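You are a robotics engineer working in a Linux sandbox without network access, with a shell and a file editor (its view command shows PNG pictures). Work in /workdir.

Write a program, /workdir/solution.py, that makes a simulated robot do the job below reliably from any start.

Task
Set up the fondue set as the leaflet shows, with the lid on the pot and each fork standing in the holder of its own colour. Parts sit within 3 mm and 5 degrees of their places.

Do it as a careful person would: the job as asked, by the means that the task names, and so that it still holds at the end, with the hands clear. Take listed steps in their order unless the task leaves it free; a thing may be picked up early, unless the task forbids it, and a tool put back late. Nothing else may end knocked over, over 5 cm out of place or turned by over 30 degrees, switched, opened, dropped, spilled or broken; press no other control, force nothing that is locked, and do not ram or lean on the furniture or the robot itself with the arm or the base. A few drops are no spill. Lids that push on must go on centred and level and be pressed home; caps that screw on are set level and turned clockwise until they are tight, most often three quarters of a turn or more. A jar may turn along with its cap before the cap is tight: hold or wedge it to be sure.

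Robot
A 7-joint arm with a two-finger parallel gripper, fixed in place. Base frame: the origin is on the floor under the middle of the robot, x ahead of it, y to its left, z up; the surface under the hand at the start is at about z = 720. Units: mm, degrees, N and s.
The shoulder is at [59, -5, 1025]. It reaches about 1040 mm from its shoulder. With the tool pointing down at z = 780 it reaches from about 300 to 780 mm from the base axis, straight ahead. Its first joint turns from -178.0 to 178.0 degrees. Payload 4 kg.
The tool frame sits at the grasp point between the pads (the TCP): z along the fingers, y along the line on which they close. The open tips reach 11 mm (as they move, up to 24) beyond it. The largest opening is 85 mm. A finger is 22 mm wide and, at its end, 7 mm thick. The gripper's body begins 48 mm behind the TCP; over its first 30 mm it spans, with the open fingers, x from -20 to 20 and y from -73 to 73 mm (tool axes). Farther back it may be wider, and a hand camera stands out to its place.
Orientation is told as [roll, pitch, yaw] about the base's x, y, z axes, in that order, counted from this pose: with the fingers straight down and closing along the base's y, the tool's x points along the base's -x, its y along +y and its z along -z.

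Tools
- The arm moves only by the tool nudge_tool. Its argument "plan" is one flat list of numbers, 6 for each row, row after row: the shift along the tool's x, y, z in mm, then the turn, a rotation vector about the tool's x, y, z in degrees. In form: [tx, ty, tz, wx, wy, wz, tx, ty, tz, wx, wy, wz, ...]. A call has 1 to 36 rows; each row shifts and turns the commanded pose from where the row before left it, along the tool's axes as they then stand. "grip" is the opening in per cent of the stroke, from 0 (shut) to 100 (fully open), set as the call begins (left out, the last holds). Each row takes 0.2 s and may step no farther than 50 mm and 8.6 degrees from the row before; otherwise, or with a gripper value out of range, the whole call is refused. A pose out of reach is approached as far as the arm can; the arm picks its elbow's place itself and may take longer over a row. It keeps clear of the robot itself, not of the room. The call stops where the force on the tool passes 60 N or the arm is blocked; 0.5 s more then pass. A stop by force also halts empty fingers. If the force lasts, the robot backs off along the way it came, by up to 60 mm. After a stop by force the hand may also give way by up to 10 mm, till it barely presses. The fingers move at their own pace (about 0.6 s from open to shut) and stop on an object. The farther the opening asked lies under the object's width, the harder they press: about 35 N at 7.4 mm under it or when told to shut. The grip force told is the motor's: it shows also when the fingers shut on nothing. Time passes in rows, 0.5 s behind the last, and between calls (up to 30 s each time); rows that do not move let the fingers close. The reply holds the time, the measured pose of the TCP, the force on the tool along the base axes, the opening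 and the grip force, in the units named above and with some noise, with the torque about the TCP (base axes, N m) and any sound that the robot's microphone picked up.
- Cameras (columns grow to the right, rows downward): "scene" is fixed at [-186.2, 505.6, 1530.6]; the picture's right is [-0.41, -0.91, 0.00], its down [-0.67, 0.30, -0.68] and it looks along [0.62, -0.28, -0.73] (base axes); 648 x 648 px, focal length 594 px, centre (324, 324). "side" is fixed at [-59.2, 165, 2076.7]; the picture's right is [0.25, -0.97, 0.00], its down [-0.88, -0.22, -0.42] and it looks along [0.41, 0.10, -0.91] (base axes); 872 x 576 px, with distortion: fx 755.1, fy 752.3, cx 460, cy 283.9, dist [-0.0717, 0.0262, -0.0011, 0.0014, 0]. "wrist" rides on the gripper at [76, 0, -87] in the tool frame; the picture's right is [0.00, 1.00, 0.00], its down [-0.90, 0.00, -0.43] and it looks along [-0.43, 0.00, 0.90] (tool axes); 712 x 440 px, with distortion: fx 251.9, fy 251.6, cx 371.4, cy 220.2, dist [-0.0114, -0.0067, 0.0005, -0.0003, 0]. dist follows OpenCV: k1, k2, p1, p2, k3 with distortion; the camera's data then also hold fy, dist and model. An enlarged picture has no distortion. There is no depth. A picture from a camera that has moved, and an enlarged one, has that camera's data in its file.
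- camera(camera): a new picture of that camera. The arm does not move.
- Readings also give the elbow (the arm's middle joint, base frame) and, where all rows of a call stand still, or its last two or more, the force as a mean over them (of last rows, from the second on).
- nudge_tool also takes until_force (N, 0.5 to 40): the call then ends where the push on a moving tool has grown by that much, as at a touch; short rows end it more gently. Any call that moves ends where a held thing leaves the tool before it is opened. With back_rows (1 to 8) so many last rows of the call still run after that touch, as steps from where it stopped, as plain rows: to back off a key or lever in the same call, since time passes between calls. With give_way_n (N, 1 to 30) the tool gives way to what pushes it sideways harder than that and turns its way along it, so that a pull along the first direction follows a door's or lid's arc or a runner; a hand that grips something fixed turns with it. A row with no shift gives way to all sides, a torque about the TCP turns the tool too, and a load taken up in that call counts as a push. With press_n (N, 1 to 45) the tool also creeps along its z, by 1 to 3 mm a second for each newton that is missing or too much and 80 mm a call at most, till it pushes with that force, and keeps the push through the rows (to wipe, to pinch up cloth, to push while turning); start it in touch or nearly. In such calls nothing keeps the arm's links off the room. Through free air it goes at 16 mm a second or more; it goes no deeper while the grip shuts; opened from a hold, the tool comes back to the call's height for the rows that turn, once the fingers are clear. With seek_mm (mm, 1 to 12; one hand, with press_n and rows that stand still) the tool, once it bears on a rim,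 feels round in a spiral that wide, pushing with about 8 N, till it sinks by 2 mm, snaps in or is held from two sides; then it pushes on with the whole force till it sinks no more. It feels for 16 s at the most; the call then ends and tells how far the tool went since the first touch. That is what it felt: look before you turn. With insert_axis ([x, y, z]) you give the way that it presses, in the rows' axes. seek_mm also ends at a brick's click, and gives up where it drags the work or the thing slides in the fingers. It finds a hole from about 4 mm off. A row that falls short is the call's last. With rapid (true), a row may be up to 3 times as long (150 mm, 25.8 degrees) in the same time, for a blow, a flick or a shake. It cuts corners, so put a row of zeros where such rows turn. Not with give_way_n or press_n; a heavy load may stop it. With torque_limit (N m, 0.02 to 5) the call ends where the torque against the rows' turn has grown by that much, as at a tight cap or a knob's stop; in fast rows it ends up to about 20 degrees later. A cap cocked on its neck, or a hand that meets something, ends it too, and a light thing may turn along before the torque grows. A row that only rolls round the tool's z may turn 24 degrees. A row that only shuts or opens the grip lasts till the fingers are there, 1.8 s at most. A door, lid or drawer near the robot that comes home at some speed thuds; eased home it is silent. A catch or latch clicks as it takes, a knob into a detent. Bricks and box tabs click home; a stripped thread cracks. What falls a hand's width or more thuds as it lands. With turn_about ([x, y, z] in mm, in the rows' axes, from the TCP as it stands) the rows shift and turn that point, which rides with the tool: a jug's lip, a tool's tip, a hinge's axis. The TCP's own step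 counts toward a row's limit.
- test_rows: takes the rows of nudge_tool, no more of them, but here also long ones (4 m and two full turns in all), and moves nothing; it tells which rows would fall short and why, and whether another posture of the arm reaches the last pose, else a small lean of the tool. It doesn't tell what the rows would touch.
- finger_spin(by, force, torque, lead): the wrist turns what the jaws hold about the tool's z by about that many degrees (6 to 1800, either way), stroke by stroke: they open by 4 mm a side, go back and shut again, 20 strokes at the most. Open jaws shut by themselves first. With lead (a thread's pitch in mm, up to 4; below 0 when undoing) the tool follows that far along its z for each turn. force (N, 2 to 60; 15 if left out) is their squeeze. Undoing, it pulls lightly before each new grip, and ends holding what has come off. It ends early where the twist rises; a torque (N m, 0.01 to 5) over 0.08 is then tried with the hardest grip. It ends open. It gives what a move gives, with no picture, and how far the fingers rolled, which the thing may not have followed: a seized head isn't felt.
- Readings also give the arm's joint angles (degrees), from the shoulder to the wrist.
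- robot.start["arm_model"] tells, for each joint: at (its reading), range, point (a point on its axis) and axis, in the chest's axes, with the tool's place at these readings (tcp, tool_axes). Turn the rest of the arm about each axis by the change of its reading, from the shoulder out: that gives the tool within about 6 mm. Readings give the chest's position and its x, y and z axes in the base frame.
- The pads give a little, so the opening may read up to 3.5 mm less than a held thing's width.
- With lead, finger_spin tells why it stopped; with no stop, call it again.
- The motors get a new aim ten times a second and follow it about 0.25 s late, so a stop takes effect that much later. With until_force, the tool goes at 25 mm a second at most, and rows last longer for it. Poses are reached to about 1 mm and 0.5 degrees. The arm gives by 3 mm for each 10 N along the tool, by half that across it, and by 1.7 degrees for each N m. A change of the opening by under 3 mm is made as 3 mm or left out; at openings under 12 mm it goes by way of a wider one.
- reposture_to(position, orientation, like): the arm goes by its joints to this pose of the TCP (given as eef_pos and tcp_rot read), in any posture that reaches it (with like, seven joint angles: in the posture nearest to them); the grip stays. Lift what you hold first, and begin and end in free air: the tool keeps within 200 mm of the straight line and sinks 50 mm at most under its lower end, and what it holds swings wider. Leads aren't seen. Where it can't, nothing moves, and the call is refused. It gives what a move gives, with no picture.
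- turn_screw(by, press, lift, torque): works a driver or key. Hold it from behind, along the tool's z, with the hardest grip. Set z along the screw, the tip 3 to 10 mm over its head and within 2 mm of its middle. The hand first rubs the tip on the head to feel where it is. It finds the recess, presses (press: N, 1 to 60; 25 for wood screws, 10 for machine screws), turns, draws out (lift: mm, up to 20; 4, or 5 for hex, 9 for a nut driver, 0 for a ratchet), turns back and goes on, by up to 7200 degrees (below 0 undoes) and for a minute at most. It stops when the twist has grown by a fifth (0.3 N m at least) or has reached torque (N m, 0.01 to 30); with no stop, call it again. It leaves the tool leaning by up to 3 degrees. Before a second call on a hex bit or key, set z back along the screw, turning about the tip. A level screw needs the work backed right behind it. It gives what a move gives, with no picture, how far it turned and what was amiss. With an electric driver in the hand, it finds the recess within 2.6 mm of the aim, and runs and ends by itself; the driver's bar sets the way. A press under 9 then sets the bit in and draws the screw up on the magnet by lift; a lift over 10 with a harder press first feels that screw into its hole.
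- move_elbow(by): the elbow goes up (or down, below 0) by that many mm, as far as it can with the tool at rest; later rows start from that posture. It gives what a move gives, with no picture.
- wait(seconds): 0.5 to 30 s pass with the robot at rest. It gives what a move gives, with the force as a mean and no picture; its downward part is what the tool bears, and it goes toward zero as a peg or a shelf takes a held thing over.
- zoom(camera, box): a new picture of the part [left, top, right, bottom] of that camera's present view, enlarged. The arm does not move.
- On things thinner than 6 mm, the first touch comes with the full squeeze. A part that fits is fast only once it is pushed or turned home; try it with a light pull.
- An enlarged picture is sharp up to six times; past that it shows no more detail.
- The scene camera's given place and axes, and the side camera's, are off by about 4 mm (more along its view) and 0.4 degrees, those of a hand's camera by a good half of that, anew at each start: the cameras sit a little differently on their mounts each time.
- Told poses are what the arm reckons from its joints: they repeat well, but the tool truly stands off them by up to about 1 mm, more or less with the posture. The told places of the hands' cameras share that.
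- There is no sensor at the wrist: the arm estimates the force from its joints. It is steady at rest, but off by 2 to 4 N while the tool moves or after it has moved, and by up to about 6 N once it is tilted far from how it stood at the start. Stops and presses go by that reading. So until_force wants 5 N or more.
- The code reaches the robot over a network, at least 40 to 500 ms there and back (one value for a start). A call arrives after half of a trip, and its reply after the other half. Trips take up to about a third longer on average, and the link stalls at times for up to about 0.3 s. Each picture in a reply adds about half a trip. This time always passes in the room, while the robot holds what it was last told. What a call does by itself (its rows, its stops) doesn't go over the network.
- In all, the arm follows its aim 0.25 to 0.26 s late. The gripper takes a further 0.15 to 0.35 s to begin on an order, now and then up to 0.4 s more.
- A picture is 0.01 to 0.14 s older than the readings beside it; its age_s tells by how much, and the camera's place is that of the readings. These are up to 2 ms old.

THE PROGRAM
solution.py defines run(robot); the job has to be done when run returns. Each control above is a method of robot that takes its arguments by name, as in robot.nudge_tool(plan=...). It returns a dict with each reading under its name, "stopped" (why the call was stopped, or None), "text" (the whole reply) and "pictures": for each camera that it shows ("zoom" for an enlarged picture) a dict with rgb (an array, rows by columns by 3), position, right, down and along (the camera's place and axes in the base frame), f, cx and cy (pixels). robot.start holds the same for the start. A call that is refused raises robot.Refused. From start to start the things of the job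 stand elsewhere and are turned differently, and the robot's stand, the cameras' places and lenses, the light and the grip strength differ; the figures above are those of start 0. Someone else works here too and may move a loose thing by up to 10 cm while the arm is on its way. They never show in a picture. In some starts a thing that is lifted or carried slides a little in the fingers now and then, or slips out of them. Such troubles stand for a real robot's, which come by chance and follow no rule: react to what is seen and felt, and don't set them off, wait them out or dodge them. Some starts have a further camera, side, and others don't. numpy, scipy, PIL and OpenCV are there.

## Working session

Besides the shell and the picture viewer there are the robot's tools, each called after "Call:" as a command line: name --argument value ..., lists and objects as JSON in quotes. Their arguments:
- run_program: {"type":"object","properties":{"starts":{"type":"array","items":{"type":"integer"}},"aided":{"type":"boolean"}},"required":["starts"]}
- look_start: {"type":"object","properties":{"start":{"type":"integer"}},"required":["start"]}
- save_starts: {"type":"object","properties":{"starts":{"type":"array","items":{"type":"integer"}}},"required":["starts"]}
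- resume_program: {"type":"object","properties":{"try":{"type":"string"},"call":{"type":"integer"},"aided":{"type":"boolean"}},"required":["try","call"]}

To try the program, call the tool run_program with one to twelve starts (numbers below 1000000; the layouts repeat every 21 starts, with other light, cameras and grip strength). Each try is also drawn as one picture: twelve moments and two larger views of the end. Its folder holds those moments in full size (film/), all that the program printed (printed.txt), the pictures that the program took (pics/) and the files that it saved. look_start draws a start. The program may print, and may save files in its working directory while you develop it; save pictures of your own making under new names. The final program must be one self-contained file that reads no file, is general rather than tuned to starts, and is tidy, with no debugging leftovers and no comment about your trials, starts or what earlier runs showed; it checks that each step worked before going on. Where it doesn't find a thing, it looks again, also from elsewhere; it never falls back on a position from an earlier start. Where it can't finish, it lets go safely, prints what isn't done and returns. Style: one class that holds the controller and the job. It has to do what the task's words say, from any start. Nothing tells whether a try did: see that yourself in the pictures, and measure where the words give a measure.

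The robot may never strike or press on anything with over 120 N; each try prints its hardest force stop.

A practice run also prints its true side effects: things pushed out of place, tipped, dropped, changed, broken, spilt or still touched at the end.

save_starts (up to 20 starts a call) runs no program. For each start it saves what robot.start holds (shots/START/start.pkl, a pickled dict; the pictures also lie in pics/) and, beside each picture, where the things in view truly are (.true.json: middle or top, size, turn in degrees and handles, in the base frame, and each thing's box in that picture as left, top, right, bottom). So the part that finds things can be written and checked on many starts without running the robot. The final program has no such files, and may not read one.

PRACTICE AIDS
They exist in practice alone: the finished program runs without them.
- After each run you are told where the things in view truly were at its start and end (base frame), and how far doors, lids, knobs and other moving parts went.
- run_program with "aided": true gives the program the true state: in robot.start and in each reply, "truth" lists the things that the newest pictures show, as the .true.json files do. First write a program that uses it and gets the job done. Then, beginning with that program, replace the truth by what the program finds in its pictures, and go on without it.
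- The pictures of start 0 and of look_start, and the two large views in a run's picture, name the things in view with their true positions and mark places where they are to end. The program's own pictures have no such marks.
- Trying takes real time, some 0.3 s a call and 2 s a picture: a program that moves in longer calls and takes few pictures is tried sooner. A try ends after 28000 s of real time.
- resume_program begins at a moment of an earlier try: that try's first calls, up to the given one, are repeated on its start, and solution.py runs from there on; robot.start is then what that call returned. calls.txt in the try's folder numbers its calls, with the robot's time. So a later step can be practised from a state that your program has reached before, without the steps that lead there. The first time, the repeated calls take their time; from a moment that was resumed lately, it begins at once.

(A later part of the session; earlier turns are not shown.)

```bash
cd /workdir && ls && wc -l src/*.py && cat src/d_job.py
```

```text
base_ex.py
build.py
cal0.npy
cal0b.npy
dev.py
devhooks.py
e1.py
e2.py
e3.py
e4.py
ev.sh
exp
lg.sh
m1.py
m2.py
m3.py
m4.py
m5.py
m6.py
m7.py
m8.py
mont.py
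ov.py
pics
runs
shots
solution.py
src
src_v1
start0
sub.py
t1.py
t10.py
t11.py
t12.py
t13.py
t14.py
t15.py
t16.py
t17.py
t2.py
t20.py
t21.py
t22.py
t23.py
t24.py
t25.py
t26.py
t27.py
t28.py
t29.py
t3.py
t30.py
t31.py
t4.py
t5.py
t6.py
t7.py
t8.py
t9.py
v
vis.py
  267 src/a_geometry.py
  196 src/b_models.py
  335 src/c_vision.py
  861 src/d_job.py
 1659 total
# ---------------------------------------------------------------- the arm's ways

CRUISE = TABLE + 235
ROOMY = 25.0
HOPELESS = -1000.0
DETOUR = -70.0
ASLANT = 12.0


def azimuth(position):
    return bearing(position - SHOULDER)


def distance_out(position):
    return norm((position - SHOULDER)[:2])


def polar(angle, distance, height):
    return np.r_[(SHOULDER + distance * heading(angle))[:2], height]


def wrist_of(tool):
    return apply(tool, [0, 0, -WRIST_LENGTH]) - SHOULDER


def twist_of(tool):
    """The wrist's roll from the middle of its range, where the camera is on the far side."""
    return wrap(yaw_of(tool @ FINGERS_DOWN) + 180 - azimuth(tool[:3, 3]))


def posture(tool, radius):
    """The angles of shoulder, elbow and wrist, with the elbow up and the wrist that far out.

    The wrist's angle is below zero when the fingers point farther out than the forearm.
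    """
    wrist = wrist_of(tool)
    span = np.clip(np.hypot(radius, wrist[2]), 150, UPPER_ARM + FOREARM - 1)
    elbow = np.arccos((span ** 2 - UPPER_ARM ** 2 - FOREARM ** 2) / (2 * UPPER_ARM * FOREARM))
    forearm = np.arctan2(radius, wrist[2]) + np.arctan2(UPPER_ARM * np.sin(elbow), FOREARM + UPPER_ARM * np.cos(elbow))
    out, up = tool[:2, 2] @ unit(wrist[:2]), tool[2, 2]
    bend = np.arccos(np.clip(out * np.sin(forearm) + up * np.cos(forearm), -1, 1))
    return np.degrees([forearm - elbow, elbow, np.copysign(bend, out * np.cos(forearm) - up * np.sin(forearm))])


def bend_of(tool):
    return posture(tool, norm(wrist_of(tool)[:2]))[2]


def leeway(tool):
    """The least and the greatest shift away from the robot with which the arm reaches the pose in that posture."""
    radii = np.arange(150.0, UPPER_ARM + FOREARM, 2.0)
    shoulder, elbow, bend = posture(tool, radii)
    possible = (shoulder > 8) & (elbow > 14) & (elbow < 142) & (bend > 8) & (bend < 112)
    shifts = radii[possible] - norm(wrist_of(tool)[:2])
    return (shifts[0], shifts[-1]) if len(shifts) else (0.0, 0.0)


def in_reach(tool):
    least, most = leeway(tool)
    return shift(*np.clip(0, least + 3, most - 3) * heading(bearing(wrist_of(tool)))) @ tool


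def strain(tool):
    """How awkward the pose is for the arm."""
    if tool[2, 2] > -0.3:
        return -HOPELESS
    twist, (least, most) = abs(twist_of(tool)), leeway(tool)
    if min(-least, most) < 2:
        return -HOPELESS
    return (0.25 * angle_between(tool[:3, 2], -UP) + 0.01 * twist + 0.4 * max(twist - 155, 0)
            + max(20 - bend_of(tool), 0) + 0.2 * max(30 - min(-least, most), 0))


def close_to(tool, goal, distance, angle):
    error = step_of(inv(tool) @ goal)
    return norm(error[:3]) < distance and norm(error[3:]) < angle


def line(start, end, pace, turning=8):
    """Poses on the straight way, no farther apart than pace and turning."""
    step = step_of(inv(start) @ end)
    count = int(max(1, np.ceil(norm(step[:3]) / pace), np.ceil(norm(step[3:]) / turning)))
    return [start @ motion(step * (k + 1) / count) for k in range(count)]


def densely(path):
    return path[:1] + [pose for start, end in zip(path, path[1:]) for pose in line(start, end, 8, 4)]


def arc(start, end, roll, bulge):
    """Poses on the way round the robot, bulging toward it, the wrist rolling by roll."""
    ends = [np.array([azimuth(pose[:3, 3]), distance_out(pose[:3, 3]), pose[2, 3]]) for pose in (start, end)]
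    change = np.r_[wrap(ends[1][0] - ends[0][0]), (ends[1] - ends[0])[1:]]
    yaw, spin = yaw_of(start @ FINGERS_DOWN), roll + change[0]
    first, last = inv(level(start[:3, 3], yaw)) @ start, inv(level(end[:3, 3], yaw + spin)) @ end
    lean = step_of(inv(first) @ last)
    length = norm(end[:3, 3] - start[:3, 3]) + 2 * abs(bulge)
    count = int(max(1, np.ceil(length / 25), np.ceil((abs(spin) + norm(lean)) / 7.5)))
    return [level(polar(*(ends[0] + share * change - [0, bulge * np.sin(np.pi * share), 0])), yaw + share * spin)
            @ first @ motion(share * lean) for share in np.arange(1, count + 1) / count]


def viewpoint(target, twist=0.0, lean=0.0, height=CRUISE):
    """The tool's pose at that height from which the camera sees the target past the fingers."""
    tool = hand_pose(height * UP, azimuth(target) - 180 + twist, lean)
    eye, ray = apply(tool, MOUNT[:3, 3]), tool[:3, :3] @ [-0.15, 0, 1]
    return shift(*(target - eye - ray * (target[2] - eye[2]) / ray[2])) @ tool


def gap(obstacles, cloud, tools):
    """The room that the cloud, riding on the tool, has at each of those poses."""
    points = np.array([apply(tool, cloud) for tool in tools])
    return np.minimum(obstacles.query(points, distance_upper_bound=ROOMY)[0].min(1), ROOMY)


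def is_clear(obstacles, cloud, tools):
    """Whether the cloud has room all along the way; next to a narrow end it needs less."""
    rooms, places = gap(obstacles, cloud, tools), np.array(tools)[:, :3, 3]
    allowed = [rooms[end] - 1 + 0.15 * norm(places - places[end], axis=1) for end in (0, -1)]
    return np.all(rooms > np.clip(np.minimum(*allowed), 5, 14))


def middle_of(name, pose):
    cloud = thing_cloud(name)
    return apply(pose, (cloud.min(0) + cloud.max(0)) / 2)


def lowest(name, pose):
    return apply(pose, thing_cloud(name))[:, 2].min()


def spins(name, pose):
    """The poses in which a part fits where it fits in that pose."""
    return [pose @ turn("z", spin) for spin in range(0, 360, HANDLING[kind_of(name)].spin)]


def sits(name, pose, seat):
    """Whether a part is in its seat; a fork may lean as far as the mouth of its holder lets it."""
    offset, spin = inv(seat) @ pose, HANDLING[kind_of(name)].spin
    if name in FORKS:
        mouth = (HOLDER_TOP - PLATE_TOP) * UP
        return norm(apply(offset, mouth) - mouth) < 4 and tilt_of(offset) < 7
    twisted = abs(wrap(yaw_of(offset), spin)) if spin > 30 else 0.0
    return norm(offset[:3, 3]) < 3 and max(tilt_of(offset), twisted) < 5


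# ---------------------------------------------------------------- the job


class FondueSetter:
    def __init__(self, robot):
        self.robot, self.reading = robot, robot.start
        self.mount, self.lens = MOUNT, lens_of(robot.start["pictures"]["wrist"])
        self.table_colour = None
        self.poses, self.homes, self.seats, self.done, self.unreached = {}, {}, dict(SEATS), [], []
        self.held, self.grasp, self.first_hold, self.hold = None, None, None, None

    # ------------------------------------------------------------ moving

    def tool(self):
        return shift(*self.reading["eef_pos"]) @ turn("xyz", self.reading["tcp_rot"]) @ FINGERS_DOWN

    def width(self):
        return self.reading["grip_width"]

    def move(self, path, pace=45.0, **options):
        """Moves the tool through the poses. Returns whether it got through, with no stop and in reach."""
        while path:
            poses = [self.tool()]
            for pose in path:
                poses += line(poses[-1], pose, pace)
            poses, path = poses[:36], poses[36:]
            rows = [step_of(inv(a) @ b) for a, b in zip(poses, poses[1:])] + [np.zeros(6)]
            self.reading = self.robot.nudge_tool(plan=np.ravel(rows).tolist(), **options)
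            if self.reading["stopped"] or not close_to(self.tool(), poses[-1], 7, 3):
                self.log("   STOP" if self.reading["stopped"] else "   SHORT", (self.reading["stopped"] or "".join(l[48:] for l in self.reading["text"].splitlines() if "out of reach" in l))[:70], self.reading["eef_pos"], self.reading["ft_force"] if self.reading["stopped"] else self.reading["joint angles"], self.width())  # DEV
                return False
        return True

    def settle(self, goal):
        """Takes out what is left of the way to the goal."""
        if not close_to(self.tool(), goal, 1.2, 0.6):
            self.move([goal], 15)

    def grip(self, opening):
        self.reading = self.robot.nudge_tool(plan=[0.0] * 6, grip=100 * min(opening / FULL_OPENING, 1))

    def obstacles(self, skipped=None, floor=0.0):
        """The surfaces of all things but the skipped one, as far as they rise over the floor."""
        points = np.vstack([SHOULDER, *[apply(pose, thing_cloud(name)) for name, pose in self.poses.items()
                                        if name != skipped]])
        return cKDTree(points[points[:, 2] > floor], balanced_tree=False, compact_nodes=False)

    def load(self):
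        """The hand and what it holds, as points in the tool's frame."""
        hand = hand_cloud(round(self.width()))
        return np.vstack([hand, apply(self.hold, thing_cloud(self.held))]) if self.held else hand

    def roll_to(self, goal):
        """By how much the wrist rolls on its way to the goal, within its range."""
        joint = self.reading["joint angles"][6]
        return twist_of(goal) - joint - wrap(twist_of(self.tool()) - joint)

    def route(self, goal):
        """The lowest way up, round and down to the goal that keeps clear of all things, and the room on it."""
        start, cloud, obstacles = self.tool(), self.load(), self.obstacles(self.held)
        hang = max(tool[2, 3] - apply(tool, cloud)[:, 2].min() for tool in (start, goal))
        heights = np.arange(min(TABLE + 40 + hang if self.held else CRUISE, TABLE + 400), TABLE + 420, 20)
        for height, bulge in product(heights, (0, -30, 30, -60, 60, 80, -100, 100) if self.held else (0,)):
            first, last = (raised(tool, max(height - tool[2, 3], 0)) for tool in (start, goal))
            over = [in_reach(tool) for tool in [first, *arc(first, last, self.roll_to(goal), bulge)]]
            if is_clear(obstacles, cloud, over[::4] + over[-1:]) and is_clear(obstacles, cloud, densely(over)):
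                break
        self.log("   way", self.held, round(height - hang - TABLE), bulge) if self.held else 0  # DEV
        path = [in_reach(tool) for tool in line(start, first, 30)[:-1] + over + line(last, goal, 30)[:-1]] + [goal]
        return path, gap(obstacles, cloud, densely([start, *path])).min()

    def travel(self, goal):
        """Goes to the goal clear of all things, by feel where it is tight. Returns whether the tool got there."""
        for attempt in range(3):
            if attempt == 2 or self.contorted() and not self.held:
                self.unfold(azimuth(self.tool()[:3, 3]))
            path, room = self.route(goal)
            self.log("   TIGHT route", room) if room < 3 else 0  # DEV
            if self.move(path, **({"until_force": 14} if room < 3 else {})):
                print(self.robot.n, self.reading["joint angles"], np.round(posture(goal, norm(wrist_of(goal)[:2]))), file=open("joints.txt", "a"))  # DEV
                return True
            if self.reading["stopped"]:
                break
        if not self.held or self.holding():
            self.unreached.append(goal)
        return False

    def contorted(self):
        joints = self.reading["joint angles"]
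        return abs(joints[2]) > 80 or abs(joints[4]) > 125 or joints[5] < -5

    def unfold(self, angle):
        """Brings the arm into its working posture, high over the table."""
        self.log("   UNFOLD", self.reading["joint angles"])  # DEV
        if self.contorted():
            with suppress(self.robot.Refused):
                self.reading = self.robot.move_elbow(by=200)
        for height in (TABLE + 300, TABLE + 400):
            if self.tool()[2, 3] < height:
                self.move([in_reach(raised(self.tool(), height - self.tool()[2, 3]))])
        if self.tool()[2, 3] > TABLE + 290:
            with suppress(self.robot.Refused):
                self.reading = self.robot.reposture_to(position=polar(angle, 460, TABLE + 400).tolist(),
                                                       orientation=[0, 0, wrap(angle - 180)],
                                                       like=[angle, 20, 0, 70, 0, 90, 0])

    # ------------------------------------------------------------ looking

    def look(self, points=None):
        """A picture of the hand's camera, enlarged to the points."""
        box = self.frame_round(points) if points is not None else None
        reply = self.robot.zoom(camera="wrist", box=box) if box else self.robot.camera(camera="wrist")
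        picture = reply["pictures"]["zoom" if box else "wrist"]
        tool = told_camera(picture) @ inv(MOUNT)
        tool[:3, 3] = self.reading["eef_pos"]
        view = view_of(picture, tool @ self.mount, [(hand_solids(round(self.width())), tool)])
        view.tool = tool
        self.seen(reply, view, picture)  # DEV
        if self.table_colour is None:
            self.table_colour = table_colour(view)
        return balance(view, self.table_colour)

    def frame_round(self, points):
        pixels, inside = project(SimpleNamespace(camera=self.tool() @ self.mount, **self.lens), points)
        if not inside.any():
            return None
        size = self.lens["size"]
        low, high = pixels[inside].min(0) - 18, pixels[inside].max(0) + 18
        half = size / 2 * np.clip(np.max((high - low) / size), 1 / 6, 1)
        centre = np.clip((low + high) / 2, half, size - half)
        return [int(round(value)) for value in (*(centre - half), *(centre + half))]

    def look_at(self, *names):
        return self.look(np.vstack([apply(self.poses[name], thing_cloud(name)) for name in names]))

    def others(self, *names):
        return [(SOLIDS[name], pose) for name, pose in self.poses.items() if name not in (*names, "leaflet")]

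    def face(self, target, offset=(0, 0), twist=0.0, height=CRUISE):
        """Goes to a pose from which the camera sees the target, the tool standing aside by the offset."""
        obstacles, cloud = self.obstacles(), self.load()
        wishes = [viewpoint(target, twist, lean, height + rise) @ shift(*offset)
                  for rise in (0, 50, 110) for lean in (0, 15, -15, 30, -30)]
        goals = [in_reach(wish) for wish in wishes]
        ratings = gap(obstacles, cloud, goals) - 0.1 * norm(np.subtract(goals, wishes)[:, :3, 3], axis=1)
        self.travel(goals[np.round(ratings).argmax()])

    def views_of(self, names, offsets=((0, -70), (0, 70))):
        """Enlarged pictures of the things from several sides."""
        views = []
        for offset in offsets:
            self.face(middle_of(names[0], self.poses[names[0]]), offset)
            views.append(self.look_at(*names))
        return views

    def refit(self, name, views, slack, reach=6.0, frame=None):
        """Measures a thing anew near where it is thought to be. Returns whether it is seen there."""
< truncated lines 372-657 >
...HOPELESS:
                room = gap(obstacles, cloud, tools).min()
                cost = costs[k] + 50 * sum(close_to(tools[-1], goal, 100, 12) for goal in self.unreached)
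                best = max(best, (room - 4 * max(8 - room, 0) - cost, k)) if room > 1.5 else best
        return best

    def best_place(self, name, places, hold, width):
        """The handiest of the places for a part that is held so, after its rating."""
        rating, k = self.handiest(name, [(cost, pose, pose @ inv(hold), width + 12) for cost, pose in places])
        return rating, places[k][1]

    def prospects(self, name):
        """For each grasp of a part, how well the hand can bring it into its seat; at worst it takes a detour."""
        seats = self.seats_for(name)
        return [max(self.best_place(name, seats, inv(grasp.pose), grasp.width)[0], DETOUR)
                for grasp in HANDLING[kind_of(name)].grasps]

    def best_grasp(self, name, pose, prospects):
        """The handiest grasp, after its rating, and the opening for it."""
        part = HANDLING[kind_of(name)]
        choices = [(grasp, prospect, grasp.width + margin) for grasp, prospect in zip(part.grasps, prospects)
                   for margin in (part.margin, 9)]
        rating, k = self.handiest(name, [(grasp.cost - prospect + part.margin + grasp.width - opening, pose,
                                          pose @ grasp.pose, opening) for grasp, prospect, opening in choices])
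        return rating, choices[k][0], choices[k][2]

    def spare_pose(self, name):
        """A free pose in which to put the held part down, so as to take it up in a better way."""
        kind, table, prospects = kind_of(name), self.poses["base"][2, 3], self.prospects(name)
        homes = [self.homes[name] @ turn("z", spin) for spin in (0, 180)]
        poses = [self.best_place(name, [(0, pose) for pose in spins(name, home)], self.hold, self.grasp.width)[1]
                 for home in homes]
        for other in self.done[:3]:
            place = np.r_[self.homes[other][:2, 3], table]
            poses += [level(place, azimuth(place) + side) @ rest for side in (-120, -80, -40, 40, 80, 120)
                      for rest, _ in FALLEN.get(kind, [])]
        options, obstacles = [(HOPELESS, None)], self.obstacles(name)
        for pose in poses:
            rating = self.best_place(name, [(0, pose)], self.hold, self.grasp.width)[0]
            if tilt_of(pose) > ASLANT:
                rating -= 4 * (ROOMY - gap(obstacles, thing_cloud(name), [pose])[0])
            if rating > DETOUR:
                options.append((rating / 2 + self.best_grasp(name, pose, prospects)[0], pose))
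        self.log("spare", [(round(a), np.round(p[:3, 3]).tolist(), round(tilt_of(p))) for a, p in sorted(options[1:], key=lambda o: -o[0])[:4]])  # DEV
        return max(options, key=lambda option: option[0])[1]

    # ------------------------------------------------------------ handling the parts

    def holding(self):
        """Whether the fingers still hold the part; if so, or if it has just left them, it is noted where."""
        if self.held:
            self.poses[self.held] = self.tool() @ self.hold
            if self.width() < max(self.grasp.width - 6, 2):
                self.held = None
        return self.held is not None

    def pick(self, name, grasp, opening):
        """Grasps a part and lifts it. Returns whether it is in the hand."""
        kind, part, standing = kind_of(name), HANDLING[kind_of(name)], tilt_of(self.poses[name]) < ASLANT
        back = shift(z=-part.standoff)
        tool = self.poses[name] @ grasp.pose  # DEV
        self.log("grasp", name, "twist", twist_of(tool), "lean", tilt_of(tool @ FINGERS_DOWN), "bend", bend_of(tool), "width", grasp.width, "cost", grasp.cost)  # DEV
        self.grip(opening)
        if not self.travel(self.poses[name] @ grasp.pose @ back):
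            return False
        slack, frame = [3, 3, 0.1, 0.1, 0.1, 3], shift(*middle_of(name, self.poses[name]))
        if standing and kind in ("leg", "fork"):
            slack, frame = [1, 1, 0.3, 2, 2, 1.5 if kind == "leg" else 0.01], None
        if not self.refit(name, [self.look_at(name)], slack, 9, frame) and standing:
            return False
        self.log("  ", self.truly(name))  # DEV
        goal = self.poses[name] @ grasp.pose
        self.settle(goal @ back)
        if self.move([goal], 5, until_force=10):
            self.settle(goal)
        elif norm((self.tool() - goal)[:3, 3]) < 4:
            self.move([raised(self.tool(), 1.5)])
        else:
            self.move([self.tool() @ back], 15)
            return False
        self.grip(0)
        self.log("  gripped", self.width(), step_of(inv(goal) @ self.tool()), self.reading["ft_force"], self.reading["grasp_force"])  # DEV
        if abs(self.width() - grasp.width) > 4:
            self.grip(opening)
            self.move([self.tool() @ back], 15)
            return False
        self.held, self.grasp = name, grasp
        miss = step_of(inv(self.tool()) @ goal) * [1, 0, 1, 0, 1, 0]
        self.first_hold = self.hold = motion(miss) @ inv(grasp.pose)
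        way = self.poses[name][:3, 2] * max(part.depth + 4, 20) if standing else 20 * UP
        return self.move([in_reach(shift(*way) @ self.tool())], 8) and self.measure_hold([self.look_at_held()])

    def look_at_held(self):
        points = apply(self.tool() @ self.first_hold, thing_cloud(self.held))
        return self.look(np.vstack([points, points - 25 * UP]))

    def measure_hold(self, views):
        """Measures how the part sits between the fingers. Returns whether they still hold it."""
        for view in views:
            view.camera, view.hand, view.tool = views[-1].camera, views[-1].hand, views[-1].tool
        tool = views[-1].tool
        pose, support = fit_held(self.held, tool @ self.first_hold, views)
        self.log("  hold", "SLID" if support != fit_held.scores[0] else "firm", step_of(inv(tool) @ pose @ inv(self.first_hold)), "foot", (inv(tool) @ pose)[:3, 3] - self.first_hold[:3, 3], fit_held.scores, self.width())  # DEV
        self.poses[self.held] = tool @ self.first_hold  # DEV
        self.draw("held " + self.held, views, [(self.held, pose), ])  # DEV
        if support > SURE:
            self.hold = inv(tool) @ pose
        self.log("  ", self.truly(self.held))  # DEV
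        return self.holding()

    def check_base(self):
        """Measures the base anew from where the hand is, and looks round for it if it is not there."""
        guess, view = self.poses["base"], self.look_at("base")
        pose, support = fit("base", guess, [view], [1, 1, 0.3, 0.05, 0.05, 0.5], self.others("base"), reach=4)
        self.log("  fit base", step_of(inv(guess) @ pose), "support", support)  # DEV
        self.draw("base", [view], [("base", pose)])  # DEV
        if support > SURE:
            return self.shift_with_load("base", pose)
        views, table = self.views_round(guess[:3, 3]), guess[2, 3]
        for _, guess in search("base", shift(z=table), table + HOLDER_TOP, 360, views, guess[:3, 3], 240, 1.5):
            self.shift_with_load("base", guess)
            pose, support = fit("base", guess, views, [4, 4, 0.3, 0.05, 0.05, 3], self.others("base"), reach=9)
            self.log("  BASE again", pose[:3, 3], "support", support)  # DEV
            self.draw("base", views, [("base", pose)])  # DEV
            if support > SURE:
                return self.shift_with_load("base", pose)
        raise RuntimeError("the base is not to be found")

    def lower(self, goal):
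        """Carries the held part to the goal and lowers it in. Returns whether it went home."""
        kind, base = kind_of(self.held), self.poses["base"][:3, 3]
        depth, short = (HANDLING[kind].depth, 2.5) if tilt_of(goal) < ASLANT else (5, 6)
        outward = (goal[:3, 3] - base) * [1, 1, 0]
        aside = shift(*unit(outward) * 60 + 30 * UP) if kind == "leg" else shift(z=12)

        def tool_at(height):
            return raised(goal @ inv(self.hold), height)

        self.log("lower", self.held, "twist", twist_of(tool_at(0)), "lean", tilt_of(tool_at(0) @ FINGERS_DOWN), "bend", bend_of(tool_at(0)))  # DEV
        for attempt in range(3):
            if not self.travel(in_reach(aside @ tool_at(depth + 22))):
                return False
            views = [self.look_at_held()]
            if not (self.move([tool_at(depth + 22)], 20) and self.measure_hold(views + [self.look_at_held()])):
                return False
            if norm(outward) < PLATE_RADIUS:
                on_base = inv(self.poses["base"]) @ goal
                self.check_base()
                goal = self.poses["base"] @ on_base
                if not close_to(self.tool(), tool_at(depth + 22), 15, 10):
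                    continue
            if self.move([tool_at(depth + 6)], 8):
                self.settle(tool_at(depth + 6))
            if not self.holding():
                return False
            self.move([tool_at(-3)], 3, until_force=15 if kind in ("ring", "pot") else 10)
            if attempt == 2 and self.holding() and (self.tool() - tool_at(0))[2, 3] > short:
                self.feel_for_seat(tool_at(-3))
                short = max(short, depth / 3)
            if not self.holding():
                return False
            height = (self.tool() - tool_at(0))[2, 3]
            self.log("  lowered", step_of(inv(goal) @ self.tool() @ self.hold), self.reading["ft_force"], self.reading["wrist_torque"], self.reading["joint angles"][6])  # DEV
            if height < short and norm((self.tool() - tool_at(0))[:2, 3]) < 5.5:
                return True
            self.log("  NOT HOME")  # DEV
            self.move([raised(self.tool(), depth + 22 - height)], 8)
        return False

    def feel_for_seat(self, goal):
        """Lets a part that bears on a rim feel round for its seat, and pushes it on toward the goal's height."""
        down = -self.tool()[2, :3]
        self.reading = self.robot.nudge_tool(plan=[0.0] * 12, press_n=10, seek_mm=5, insert_axis=down.tolist())
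        self.log("  seek", self.reading["text"][:300])  # DEV
        self.move([raised(self.tool(), min((goal - self.tool())[2, 3], 0))], 3, until_force=8)

    def let_go(self):
        """Lets the part go and draws back. Returns whether it is seen to have stayed there."""
        name, self.held = self.held, None
        self.poses[name] = self.tool() @ self.hold
        self.grip(self.grasp.width + 12)
        self.move([self.tool() @ shift(z=-HANDLING[kind_of(name)].standoff)], 12)
        if tilt_of(self.poses[name]) > ASLANT:
            merit, self.poses[name] = self.look_closely(name, self.poses[name])
            return merit > FAINT
        return self.check_placed(name, [self.look_at(name)])

    def check_placed(self, name, views):
        lean, spin = {"fork": 3, "leg": 1.5}.get(kind_of(name), 0.7), 8 if name in ("collar", "pot") else 1.5
        return self.refit(name, views, [0.6, 0.6, 0.3, lean, lean, spin], 12)

    def put_aside(self):
        """Puts the held part down where it is safe, if the fingers still hold it."""
        pose = self.spare_pose(self.held) if self.holding() else None
        if pose is not None and self.lower(pose):
            return
        if self.holding():
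            self.move([raised(self.tool(), TABLE - lowest(self.held, self.poses[self.held]))], 4, until_force=8)

    def install(self, name):
        """Brings a part into its seat, from wherever it is or comes to be."""
        self.unreached = []
        for _ in range(7):
            if self.seated(name):
                break
            self.checkpoint(name)  # DEV
            part, upright = HANDLING[kind_of(name)], tilt_of(self.poses[name]) < ASLANT
            prospects = [0] * len(part.grasps) if upright and part.spin <= 30 else self.prospects(name)
            rating, grasp, opening = self.best_grasp(name, self.poses[name], prospects)
            if rating == HOPELESS:
                raise RuntimeError(f"the {name} lies where the fingers cannot get at it")
            if self.pick(name, grasp, opening):
                rating, goal = self.best_place(name, self.seats_for(name), self.hold, grasp.width)
                if not (rating > DETOUR and self.lower(goal)):
                    self.put_aside()
            if not (self.holding() and self.let_go()):
                self.log("LOST", name, self.tool()[:3, 3])  # DEV
                self.checkpoint(name, "lost")  # DEV
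                self.find_again(name)
            self.log("placed" if self.seated(name) else "UNSEATED", name, min((step_of(inv(s) @ self.poses[name]) for _, s in self.seats_for(name)), key=norm), self.truly(name))  # DEV
        if not self.seated(name):
            raise RuntimeError(f"the {name} could not be put in its place")
        self.done.append(name)

    # ------------------------------------------------------------ the whole job

    def look_over(self):
        """Looks at the finished set, and puts back the lid or any fork that has left its place."""
        names = self.done[self.done.index("lid"):]
        views = self.views_of(names, ((0, -110), (0, 110)))
        astray = [name for name in names if not (self.check_placed(name, views) and self.seated(name))]
        self.log("ASTRAY" if astray else "all well", astray)  # DEV
        self.done = [name for name in self.done if name not in astray]
        for name in astray:
            self.find_again(name)
            self.install(name)

    def withdraw(self):
        """Puts down what the fingers may still hold, and takes the hand clear."""
        with suppress(RuntimeError):
            self.put_aside()
        if self.holding():
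            self.let_go()
        self.move([in_reach(raised(self.tool(), max(CRUISE + 100 - self.tool()[2, 3], 0)))])

    def place_forks(self):
        """Takes the forks nearest to the base first, which frees the way of the others."""
        for name in sorted(FORKS, key=lambda fork: norm((self.poses[fork] - self.poses["base"])[:3, 3])):
            try:
                self.install(name)
            except RuntimeError as trouble:
                print(f"Going on, though {trouble}.")
                self.log("STOPPED", trouble)  # DEV
                self.withdraw()

    def run(self):
        try:
            self.find_base()
            self.find_things()
            for name in SEATS:
                self.install(name)
            self.place_forks()
            self.look_over()
        except (RuntimeError, self.robot.Refused) as trouble:
            print(f"Stopped: {trouble}.")
            self.log("STOPPED", trouble)  # DEV
        self.withdraw()
        undone = [name for name in (*SEATS, *FORKS) if name not in self.done]
        print("Not in place: " + ", ".join(undone) + "." if undone else "The fondue set is set up.")


def run(robot):
    FondueSetter(robot).run()
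```

```bash
cd /workdir && sed 's/  */ /g' runs/037_start114/log.txt | awk '$1>190 && $1<365' | cut -c1-200 | head -120
```

```text
 196.1 #90 fit first leg [ 2.8 -0.04 0.05 0.03 -1.6 0.39] support 0.78
 196.1 #90 
 202.8 #93 gripped 9.9 [-0.02 -0.6 0.16 -0. 0.23 -0.14] [-0.6, -3.0, 0.6] 44.1
 204.4 #95 hold firm [-0.31 -0.46 -0.57 -0.73 -0.43 -0.09] foot [-0.96 0.71 -0.89] [0.61 0.6 0.61 0.6 0.36 0.33 0.34] 9.9
 204.4 #95 
 204.4 #95 lower first leg twist -50.75 lean 20.67 bend 41.82
 204.4 #95 way first leg 40 0
 212.1 #99 hold firm [-0.01 0.07 -0.38 -0.1 0.39 -0.16] foot [ 0.58 0.33 -0.1 ] [0.62 0.64 0.65 0.64 0.54 0.49 0.47] 9.9
 212.1 #99 
 212.1 #100 fit base [-0.08 -0.42 0. -0.05 0.03 -0.01] support 0.81
 218.7 #102 lowered [ 0.47 0.68 3.25 0.08 0.28 -0.12] [-2.4, -2.3, 9.8] [-0.14, 0.1, 0.14] -63.8
 218.7 #102 NOT HOME
 220.7 #103 way first leg 40 0
 225.1 #107 hold firm [ 0.03 -0.31 -0.3 -0.57 0.06 0.12] foot [ 0.12 0.45 -0.25] [0.63 0.65 0.65 0.64 0.55 0.46 0.47] 9.9
 225.1 #107 
 225.1 #108 fit base [ 0.05 0.05 -0.03 -0.05 0.03 -0.04] support 0.8
 233.1 #111 STOP stopped in row 10: the force on the tool changed by as much as was ask [558.0, 355.5, 828.1] [-0.3, 0.5, 1.7] 9.9
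 233.1 #111 lowered [-0.03 0.01 3.47 -0.15 0.26 -0.08] [-0.3, 0.5, 1.7] [-0.22, 0.25, -0.03] -63.7
 233.1 #111 NOT HOME
 235.1 #112 way first leg 40 0
 239.5 #116 hold firm [ 0.02 -0.32 -0.25 -0.55 -0.07 0.05] foot [-0.08 0.47 -0.31] [0.65 0.67 0.66 0.65 0.57 0.48 0.47] 9.9
 239.5 #116 
 239.5 #117 fit base [ 0.21 -0.03 -0.76 -0.03 0.03 0.01] support 0.81
 246.2 #119 STOP stopped in row 10: the force on the tool changed by as much as was ask [558.1, 355.6, 828.0] [0.5, -0.1, 1.8] 9.9
 263.7 #120 seek clock: 263.7
 265.1 #121 STOP stopped in row 3: the force on the tool changed by as much as was aske [561.0, 353.6, 826.8] [-0.8, -1.8, -0.2] 9.9
 265.1 #121 lowered [ 3.98 0.14 2.87 0.51 -0.25 0.13] [-0.8, -1.8, -0.2] [0.23, 0.1, 0.33] -63.5
 268.6 #124 fit first leg [-2.15 -0.1 -0.08 -0.6 1.57 0.51] support 0.8
 268.6 #124 UNSEATED first leg [ 1.86 0.05 2.62 -0.16 1.46 0.65] 
 268.6 #124 grasp first leg twist 130.21 lean 1.47 bend 63.64 width 10 cost 0.0
 279.0 #127 fit first leg [-1.08 0.47 -0.01 0.27 -1.01 -1.03] support 0.61
 279.0 #127 
 285.5 #130 gripped 9.9 [ 0.44 0.15 -0.2 -0.3 0.05 0.1 ] [-1.1, 0.0, 0.6] 44.3
 287.2 #132 hold firm [ 0.21 0.04 0.54 0.45 -0.2 0.18] foot [-0.09 -0.58 0.58] [0.54 0.59 0.58 0.58 0.45 0.42 0.38] 9.9
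 287.2 #132 
 287.2 #132 lower first leg twist 129.47 lean 0.51 bend 60.61
 287.2 #132 way first leg 40 0
 292.7 #136 hold SLID [ 0.07 -0.19 4.66 -0.14 -0.69 -0.17] foot [-0.94 -0.01 4.79] [0.47 0.46 0.63 0.63 0.63 0.36 0.36] 9.9
 292.7 #136 
 292.7 #137 fit base [-0.03 0.33 0.42 0.04 -0.02 -0.16] support 0.72
 299.2 #139 lowered [-0.71 0.21 0.24 0.22 0.11 0.05] [0.8, -1.4, 5.3] [-0.03, 0.4, -0.03] 112.4
 303.0 #142 fit first leg [-0.21 0.48 -0.01 -0.02 2.19 -0.22] support 0.6
 303.0 #142 placed first leg [-0.93 0.69 0.28 0.22 2.26 -0.17] 
 303.0 #142 grasp second leg twist -10.8 lean 15.14 bend 56.12 width 10 cost 10
 311.9 #145 fit second leg [ 2.3 0.11 0.04 0.04 -1.09 -0.12] support 0.78
 311.9 #145 
 318.5 #148 gripped 9.9 [ 0.01 -0.09 0.51 0.04 0.28 0.35] [1.1, -0.1, -0.2] 43.3
 320.1 #150 hold firm [-0.24 -0.5 -0.47 -0.12 -0.35 -0.08] foot [-0.76 -0.26 -0.73] [0.58 0.56 0.58 0.59 0.32 0.3 0.31] 9.9
 320.1 #150 
 320.1 #150 lower second leg twist 57.21 lean 20.63 bend 46.24
 320.1 #150 way second leg 40 0
 326.5 #154 hold SLID [-0.28 0.06 -2.45 -0.12 2.36 -0.87] foot [ 3.3 0.85 -0.78] [0.59 0.69 0.7 0.67 0.49 0.49 0.43] 9.9
 326.5 #154 
 326.5 #155 fit base [-0.17 -0.07 0.11 0.05 -0.04 0.34] support 0.75
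 333.1 #157 STOP stopped in row 10: the force on the tool changed by as much as was ask [469.6, 446.0, 826.2] [-0.1, 0.0, 0.5] 9.9
 333.1 #157 lowered [ 0.84 -0.52 3.91 -0.14 0.01 -0.02] [-0.1, 0.0, 0.5] [0.09, 0.18, 0.0] 52.9
 333.1 #157 NOT HOME
 335.1 #158 way second leg 40 0
 339.6 #162 hold SLID [-0.61 0.03 -2.16 -0.28 2.75 -0.68] foot [ 3.56 0.94 -0.24] [0.57 0.64 0.67 0.68 0.48 0.49 0.24] 9.9
 339.6 #162 
 339.6 #163 fit base [-0.11 -0.19 -0.29 0.01 -0.02 -0.02] support 0.73
 346.3 #165 STOP stopped in row 11: the force on the tool changed by as much as was ask [469.7, 446.8, 826.0] [0.0, 1.0, 0.2] 9.9
 346.3 #165 lowered [ 1.03 -0.58 3.68 0.17 0.21 0.3 ] [0.0, 1.0, 0.2] [0.23, 0.07, 0.06] 53.2
 346.3 #165 NOT HOME
 348.3 #166 way second leg 40 0
 352.8 #170 hold SLID [-0.22 -0.02 -2.63 -0. 2.65 -1.64] foot [ 3.81 1.13 -0.77] [0.54 0.63 0.65 0.64 0.49 0.45 0.41] 9.9
 352.8 #170 
 352.8 #171 fit base [-0.18 0.43 -0.35 0. -0.02 0.01] support 0.74
 359.5 #173 STOP stopped in row 11: the force on the tool changed by as much as was ask [469.8, 446.4, 826.2] [0.6, -0.1, -0.6] 9.9
```

```bash
cd /workdir && sed -n 285,580p src/d_job.py
```

```text
    def face(self, target, offset=(0, 0), twist=0.0, height=CRUISE):
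        """Goes to a pose from which the camera sees the target, the tool standing aside by the offset."""
        obstacles, cloud = self.obstacles(), self.load()
        wishes = [viewpoint(target, twist, lean, height + rise) @ shift(*offset)
                  for rise in (0, 50, 110) for lean in (0, 15, -15, 30, -30)]
        goals = [in_reach(wish) for wish in wishes]
        ratings = gap(obstacles, cloud, goals) - 0.1 * norm(np.subtract(goals, wishes)[:, :3, 3], axis=1)
        self.travel(goals[np.round(ratings).argmax()])

    def views_of(self, names, offsets=((0, -70), (0, 70))):
        """Enlarged pictures of the things from several sides."""
        views = []
        for offset in offsets:
            self.face(middle_of(names[0], self.poses[names[0]]), offset)
            views.append(self.look_at(*names))
        return views

    def refit(self, name, views, slack, reach=6.0, frame=None):
        """Measures a thing anew near where it is thought to be. Returns whether it is seen there."""
        pose, support = fit(name, self.poses[name], views, slack, self.others(name), frame, reach)
        self.log("  fit", name, step_of(inv(self.poses[name]) @ pose), "support", support)  # DEV
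        self.draw(name, views, [(name, pose)])  # DEV
        if support > SURE:
            self.poses[name] = pose
        return support > SURE

    # ------------------------------------------------------------ finding the things

    def base_guesses(self):
        """Places where the base may stand: as the fixed cameras show it, then as a sweep of the hand's does."""
        found = []
        for name, picture in self.robot.start["pictures"].items():
            if name != "wrist":
                view = view_of(picture, told_camera(picture))
                found += search("base", shift(z=TABLE), TABLE + PLATE_TOP, 0, [balance(view, table_colour(view))],
                                (300, 0), 640, 4.0)[:2]
        for _, pose in sorted(found, key=lambda pair: -pair[0]):
            if 300 < distance_out(pose[:3, 3]) < 750:
                yield pose[:3, 3]
        for angle in (0, 40, -40, 80, -80):
            self.travel(in_reach(hand_pose(polar(angle, 430, TABLE + 400), angle - 180, 15)))
            yield search("base", shift(z=TABLE), TABLE + PLATE_TOP, 0, [self.look()],
                         polar(angle, 530, 0), 380, 4.0)[0][1][:3, 3]

    def find_base(self):
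        """Finds the base and the colours of its holders, and measures on it how the camera sits on the hand."""
        self.grip(FULL_OPENING)
        for count, place in enumerate(self.base_guesses()):
            if count == 0:
                self.unfold(azimuth(place))
            self.face(place, height=CRUISE + 60)
            self.table_colour = None
            self.look()
            view = self.look(apply(shift(*place), thing_cloud("base") * 1.2))
            guess = search("base", shift(z=TABLE), TABLE + HOLDER_TOP, 360, [view], place, 170, 1.5)[0][1]
            pose, support = fit("base", guess, [view], [4, 4, 2, 0.4, 0.4, 3], reach=9)
            self.log("base", pose[:3, 3], yaw_of(pose), support)  # DEV
            self.draw("base", [view], [("base", pose)])  # DEV
            if support > SURE:
                break
        else:
            raise RuntimeError("the base is not to be found")
        self.poses["base"] = pose
        views, sightings = [view], [(view.camera, pose)]
        for twist, aside, rise in ((135, 100, 50), (45, 80, -15), (-45, -100, 50), (-135, -80, -15)):
            self.face(pose[:3, 3], (0, aside), twist, CRUISE + rise)
            views.append(self.look_at("base"))
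            seen, support = fit("base", pose, views[-1:], [4, 4, 2, 0.4, 0.4, 2], reach=12)
            if support > SURE:
                sightings.append((views[-1].camera, seen))
        correction, self.poses["base"] = calibrate("base", sightings)
        self.log("calibrated", len(sightings), step_of(correction), self.poses["base"][:3, 3])  # DEV
        self.draw("calib", views, [])  # DEV
        self.mount = self.mount @ correction
        for view in views:
            view.camera = view.tool @ self.mount
        walls = [apply(self.poses["base"] @ at, tube(8.8, 8.9, 20, HOLDER_TOP).skin) for at in HOLDERS]
        for at, tint in zip(HOLDERS, self.tints_of(walls, views, self.others())):
            self.seats[tint + " fork"] = "base", at @ shift(z=PLATE_TOP)

    def tints_of(self, surfaces, views, things):
        """Shares the six tints out among six surfaces."""
        colours = [colours_at(points, views, things) for points in surfaces]
        shares = np.array([[has_tint(seen, tint).sum() / (len(seen) + 1) for tint in FORK_TINTS] for seen in colours])
        chosen = linear_sum_assignment(-shares)
        self.log("tints", [FORK_TINTS[k] for k in chosen[1]], shares[chosen], (shares.sum(1) - shares[chosen]))  # DEV
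        return [FORK_TINTS[k] for k in chosen[1]]

    def survey(self, stations=((-36, 5), (-20, 25), (0, 5), (20, 25), (36, 5))):
        """Wide pictures of the table round the base, each at an angle from it and with a lean of the hand."""
        base, views = self.poses["base"][:3, 3], []
        for offset, lean in stations:
            angle = azimuth(base) + offset
            self.travel(in_reach(hand_pose(polar(angle, distance_out(base) - 100, TABLE + 400), angle - 180, lean)))
            views.append(self.look())
        return views

    def overlaps(self, name, pose):
        centre = middle_of(name, pose)[:2]
        return any(norm(apply(other, thing_cloud(thing))[:, :2] - centre, axis=1).min() < 15
                   or norm(other[:2, 3] - centre) < 60 and thing == "ring"
                   for thing, other in self.poses.items() if kind_of(thing) not in (name, STOCK.get(name)))

    def spot(self, name, views, centre, reach):
        """How well the views bear out the likeliest pose of a thing that stands on the table, and that pose."""
        (face, period), table, options = FACES[name], self.poses["base"][2, 3], [(0.0, None)]
        for score, guess in search(name, shift(z=table), table + face, period, views, centre, reach + 40):
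            if norm(guess[:2, 3] - centre[:2]) < reach and not self.overlaps(name, guess) and len(options) < 4:
                pose, support = fit(name, guess, views, [2, 2, 0.05, 0.03, 0.03, 3], self.others(name))
                options.append((np.sqrt(max(score, 0) * support), pose))
        self.log("spot", name, [(round(float(a), 2), np.round(p[:2, 3]).tolist()) for a, p in options[1:]])  # DEV
        return max(options, key=lambda option: option[0])

    def find_things(self):
        views, base = self.survey(), self.poses["base"][:3, 3]
        for name in ("pot", "lid", "ring", "block", "rack", "tin", "collar", "cup"):
            score, pose = self.spot(name, views, base, 420)
            if score < LIKELY and pose is not None:
                score, pose = self.spot(name, self.novel(name, self.views_round(pose[:3, 3])), pose[:3, 3], 130)
            if score < FAINT:
                wider = self.survey(((-60, 15), (-30, -15), (-10, 35), (10, -15), (30, 35), (60, 15)))
                score, pose = self.spot(name, self.novel(name, wider), base, 560)
            if score < FAINT / 2:
                raise RuntimeError(f"the {name} is not to be found")
            self.poses[name] = pose
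        self.poses["leaflet"] = search("leaflet", shift(z=TABLE), TABLE + 1, 360, views, base, 560, 4.0)[0][1]
        self.draw("survey", views, list(self.poses.items()))  # DEV
        self.find_legs()
        self.find_forks()
        self.homes = dict(self.poses)

    def find_legs(self):
        rack = self.poses["rack"]
        self.poses.update({name: rack @ pocket for name, pocket in zip(LEGS, POCKETS)})
        views = self.views_of(["rack", *LEGS])
        rack = fit("rack", rack, views, [3, 3, 0.1, 0.05, 0.05, 2])[0]
        ways = [[fit("leg", way @ pocket @ turn("y", 4), views, [1, 0.7, 0.3, 1.5, 3, 1.5], [(SOLIDS["rack"], rack)])
                 for pocket in POCKETS] for way in (rack, rack @ turn("z", 180))]
        legs = max(ways, key=lambda way: sum(support for _, support in way))
        self.log("legs", np.array([[s for _, s in way] for way in ways]).ravel())  # DEV
        self.poses.update({name: pose for name, (pose, _) in zip(LEGS, legs)}, rack=rack)
        self.draw("legs", views, [(name, self.poses[name]) for name in ("rack", *LEGS)])  # DEV

    def find_forks(self):
        block = self.poses["block"]
        self.poses.update({name: block @ hole @ shift(z=-40) for name, hole in zip(FORKS, BLOCK_HOLES)})
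        views = self.views_of(["block", *FORKS], ((0, -110), (0, 0), (0, 110)))
        block = fit("block", block, views, [3, 3, 0.1, 0.05, 0.05, 2])[0]
        forks = [fit("fork", block @ hole @ shift(z=-40), views, [0.7, 0.7, 0.3, 3.5, 3.5, 0.01],
                     [(SOLIDS["block"], block)], block @ hole @ shift(z=-20), 16) for hole in BLOCK_HOLES]
        self.log("forks", np.array([s for _, s in forks]))  # DEV
        things = [(SOLIDS["fork"], pose) for pose, _ in forks]
        tints = self.tints_of([apply(pose, SOLIDS["fork"][0].skin) for pose, _ in forks], views, things)
        self.poses.update({tint + " fork": pose for tint, (pose, _) in zip(tints, forks)}, block=block)
        self.draw("forks", views, [(name, self.poses[name]) for name in ("block", *FORKS)])  # DEV

    # ------------------------------------------------------------ finding things again

    def shift_with_load(self, name, pose):
        """Takes a thing to stand at a new pose, along with what it carries."""
        change, carried = pose @ inv(self.poses[name]), STOCK.get(name)
        for other in self.poses:
            at_home = other in self.homes and norm((self.poses[other] - self.homes[other])[:3, 3]) < 10
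            if other in self.done if name == "base" else kind_of(other) == carried and at_home:
                self.poses[other] = change @ self.poses[other]
        for other in self.homes:
            if kind_of(other) == carried:
                self.homes[other] = change @ self.homes[other]
        self.poses[name] = pose

    def views_round(self, place):
        """Pictures of the table round a place."""
        views, square = [], place + 190 * np.array([[-1, -1, 0], [1, -1, 0], [1, 1, 0], [-1, 1, 0], [0, 0, 0]])
        for offset in ((50, -130), (-90, 0), (50, 130)):
            self.face(place, offset, height=CRUISE + 70)
            views.append(self.look(square))
        return views

    def review(self, views):
        """Follows up the things on the table that are in view, but no longer stand where they did."""
        for name, pose in list(self.poses.items()):
            if name in FACES and name not in ("base", "leaflet", *self.done) and tilt_of(pose) < 5:
                shown = [view for view in views if project(view, apply(pose, thing_cloud(name)))[1].all()]
                if len(shown) > 1 and fit(name, pose, shown, [2, 2, 0.05, 0.03, 0.03, 3], self.others(name))[1] < SURE:
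                    score, found = self.spot(name, self.novel(name, views), pose[:3, 3], 130)
                    self.log("review", name, score)  # DEV
                    if score > LIKELY:
                        turned = wrap(yaw_of(found) - yaw_of(pose), FACES[name][1] or 360)
                        self.shift_with_load(name, level(found[:3, 3], yaw_of(pose) + turned))

    def novel(self, name, views):
        return [apart_from(view, self.others(name)) for view in views]

    def resting_places(self, name, views, centre, reach):
        """Poses in which a part may have come to rest round the centre: on the table or on other things."""
        kind, table = kind_of(name), self.poses["base"][2, 3]

        def likeliest(rests, count):
            found = [option for rest, face, period in rests for height in table + np.array([0, 10, 28, 46])
                     for option in search(name, raised(rest, height), height + face, period, views, centre, reach)[:3]]
            return [pose for _, pose in sorted(found, key=lambda option: -option[0])[:count]]

        poses = likeliest([(rest, face, 360) for rest, face in FALLEN.get(kind, [])], 4 if kind == "fork" else 12)
        if kind in FACES:
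            poses += likeliest([(np.eye(4), *FACES[kind])], 12)
        if kind == "fork":
            handles = rods(name.split()[0], views, self.others(name), np.r_[centre[:2], table], reach)
            poses += [handle @ shift(z=-130) for handle in handles]
        return poses

    def fit_freely(self, name, guess, views, reach):
        """Fits a part that may lie in any way. Returns how well the views bear it out, and its pose."""
        frame = guess @ shift(*middle_of(name, np.eye(4)))
        spin = 8 if HANDLING[kind_of(name)].spin > 15 else 0.01
        pose, support = fit(name, guess, views, [5, 5, 5, 8, 8, spin], self.others(name), frame, reach)
        if spin < 1 and tilt_of(pose) > ASLANT:
            pose = pose @ turn("z", bearing(pose[2]))
        pose = raised(pose, max(self.poses["base"][2, 3] - lowest(name, pose), 0))
        return support * min(0.2 + 1.5 * tint_share(name, pose, views, self.others(name)), 1), pose

    def look_closely(self, name, guess):
        """Fits a part near the guess, either way round or resting otherwise, to close views from three sides."""
        self.poses[name] = guess
        views = self.novel(name, self.views_of([name], ((20, -80), (-60, 0), (20, 80))))
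        pivot = {"leg": shift(10, 0, 49) @ turn("y", 8), "fork": shift(z=130)}.get(kind_of(name))
        flips = [(0, 0)] if pivot is None else [(0, 0), (180, 0)]
        flips += [(0, 180), (180, 180)] if kind_of(name) == "leg" else []
        starts = [guess @ pivot @ turn("xz", flip) @ inv(pivot) if any(flip) else guess for flip in flips]
        starts = [raised(start, rise) for start in starts for rise in (0, -10, 10)]
        starts += self.resting_places(name, views, middle_of(name, guess), 70)
        options = [self.fit_freely(name, start, views, 14) for start in starts]
        self.log("  options", np.array([o[0] for o in options]))  # DEV
        merit, self.poses[name] = self.fit_freely(name, max(options, key=lambda option: option[0])[1], views, 4)
        self.log("  closely", name, merit, middle_of(name, self.poses[name]), self.truly(name))  # DEV
        self.draw("closely " + name, views, [(name, self.poses[name])])  # DEV
        return merit, self.poses.pop(name)

    def found_on_stack(self, name, views):
        """Whether a part that goes on top of another is seen there, where the edges of both run together."""
        merit, pose = self.fit_freely(name, self.seat_of(name), views, 12)
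        self.log("  on stack", name, merit)  # DEV
        if self.seats[name][0] != "base" and merit > SURE:
            self.poses[name] = pose
        return name in self.poses

    def find_again(self, name):
        """Looks for a part that is not where it should be: round where it last was, then all over the table."""
        last = self.poses.pop(name)
        place = np.r_[middle_of(name, last)[:2], TABLE]
        self.grip(FULL_OPENING)
        seen, tried, best = self.views_round(place), [], (0.0, None)
        for centre, reach, tries, least in ((place, 210, 4, LIKELY), (self.poses["base"][:3, 3], 440, 10, FAINT)):
            least = SURE if name in FORKS else least
            seen += self.survey() if reach > 210 else []
            self.review(seen)
            if self.found_on_stack(name, seen):
                return
            views = self.novel(name, seen)
            guesses = [last, self.homes[name], self.seat_of(name), *self.resting_places(name, views, centre, reach)]
            options = sorted((self.fit_freely(name, guess, views, 12) for guess in guesses), key=lambda pair: -pair[0])
            self.log("again", name, [(round(float(a), 2), np.round(middle_of(name, p)).astype(int).tolist(), round(tilt_of(p))) for a, p in options[:4]], self.true_places(name))  # DEV
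            self.draw("again " + name, views[-3:], [(name, options[0][1])])  # DEV
            for merit, pose in options:
                middle = middle_of(name, pose)
                untried = all(norm(middle - other) > 20 for other in tried)
                if len(tried) < tries and merit > 0.12 and untried and 260 < distance_out(middle) < 900:
                    tried.append(middle)
                    best = max(best, self.look_closely(name, pose), key=lambda option: option[0])
                if best[0] > SURE + 0.05:
                    break
            if best[0] > least:
                self.poses[name] = best[1]
                return
        raise RuntimeError(f"the {name} is not to be found")

    # ------------------------------------------------------------ choosing grasps

    def seat_of(self, name):
        (carrier, place), base = self.seats[name], self.poses["base"]
        return level([*self.poses[carrier][:2, 3], base[2, 3]], yaw_of(base)) @ place

    def seats_for(self, name):
        """The poses in which a part fits the set, each after what it costs; a leg fits any free socket."""
        if name not in LEGS:
            return [(0, pose) for pose in spins(name, self.seat_of(name))]
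        taken = [self.poses[other] for other in self.done if other in LEGS]
        free = [seat for seat in map(self.seat_of, LEGS) if not any(close_to(seat, pose, 20, 20) for pose in taken)]
        return [(15 * k, seat) for k, seat in enumerate(free)]

    def seated(self, name):
        return any(sits(name, self.poses[name], seat) for _, seat in self.seats_for(name))

    def handiest(self, name, options):
        """Rates how well the hand can work on a part and draw back from it, for each option of cost, pose of the
        part, pose of the tool and opening. Returns the best rating and that option's place in the list.
        """
```

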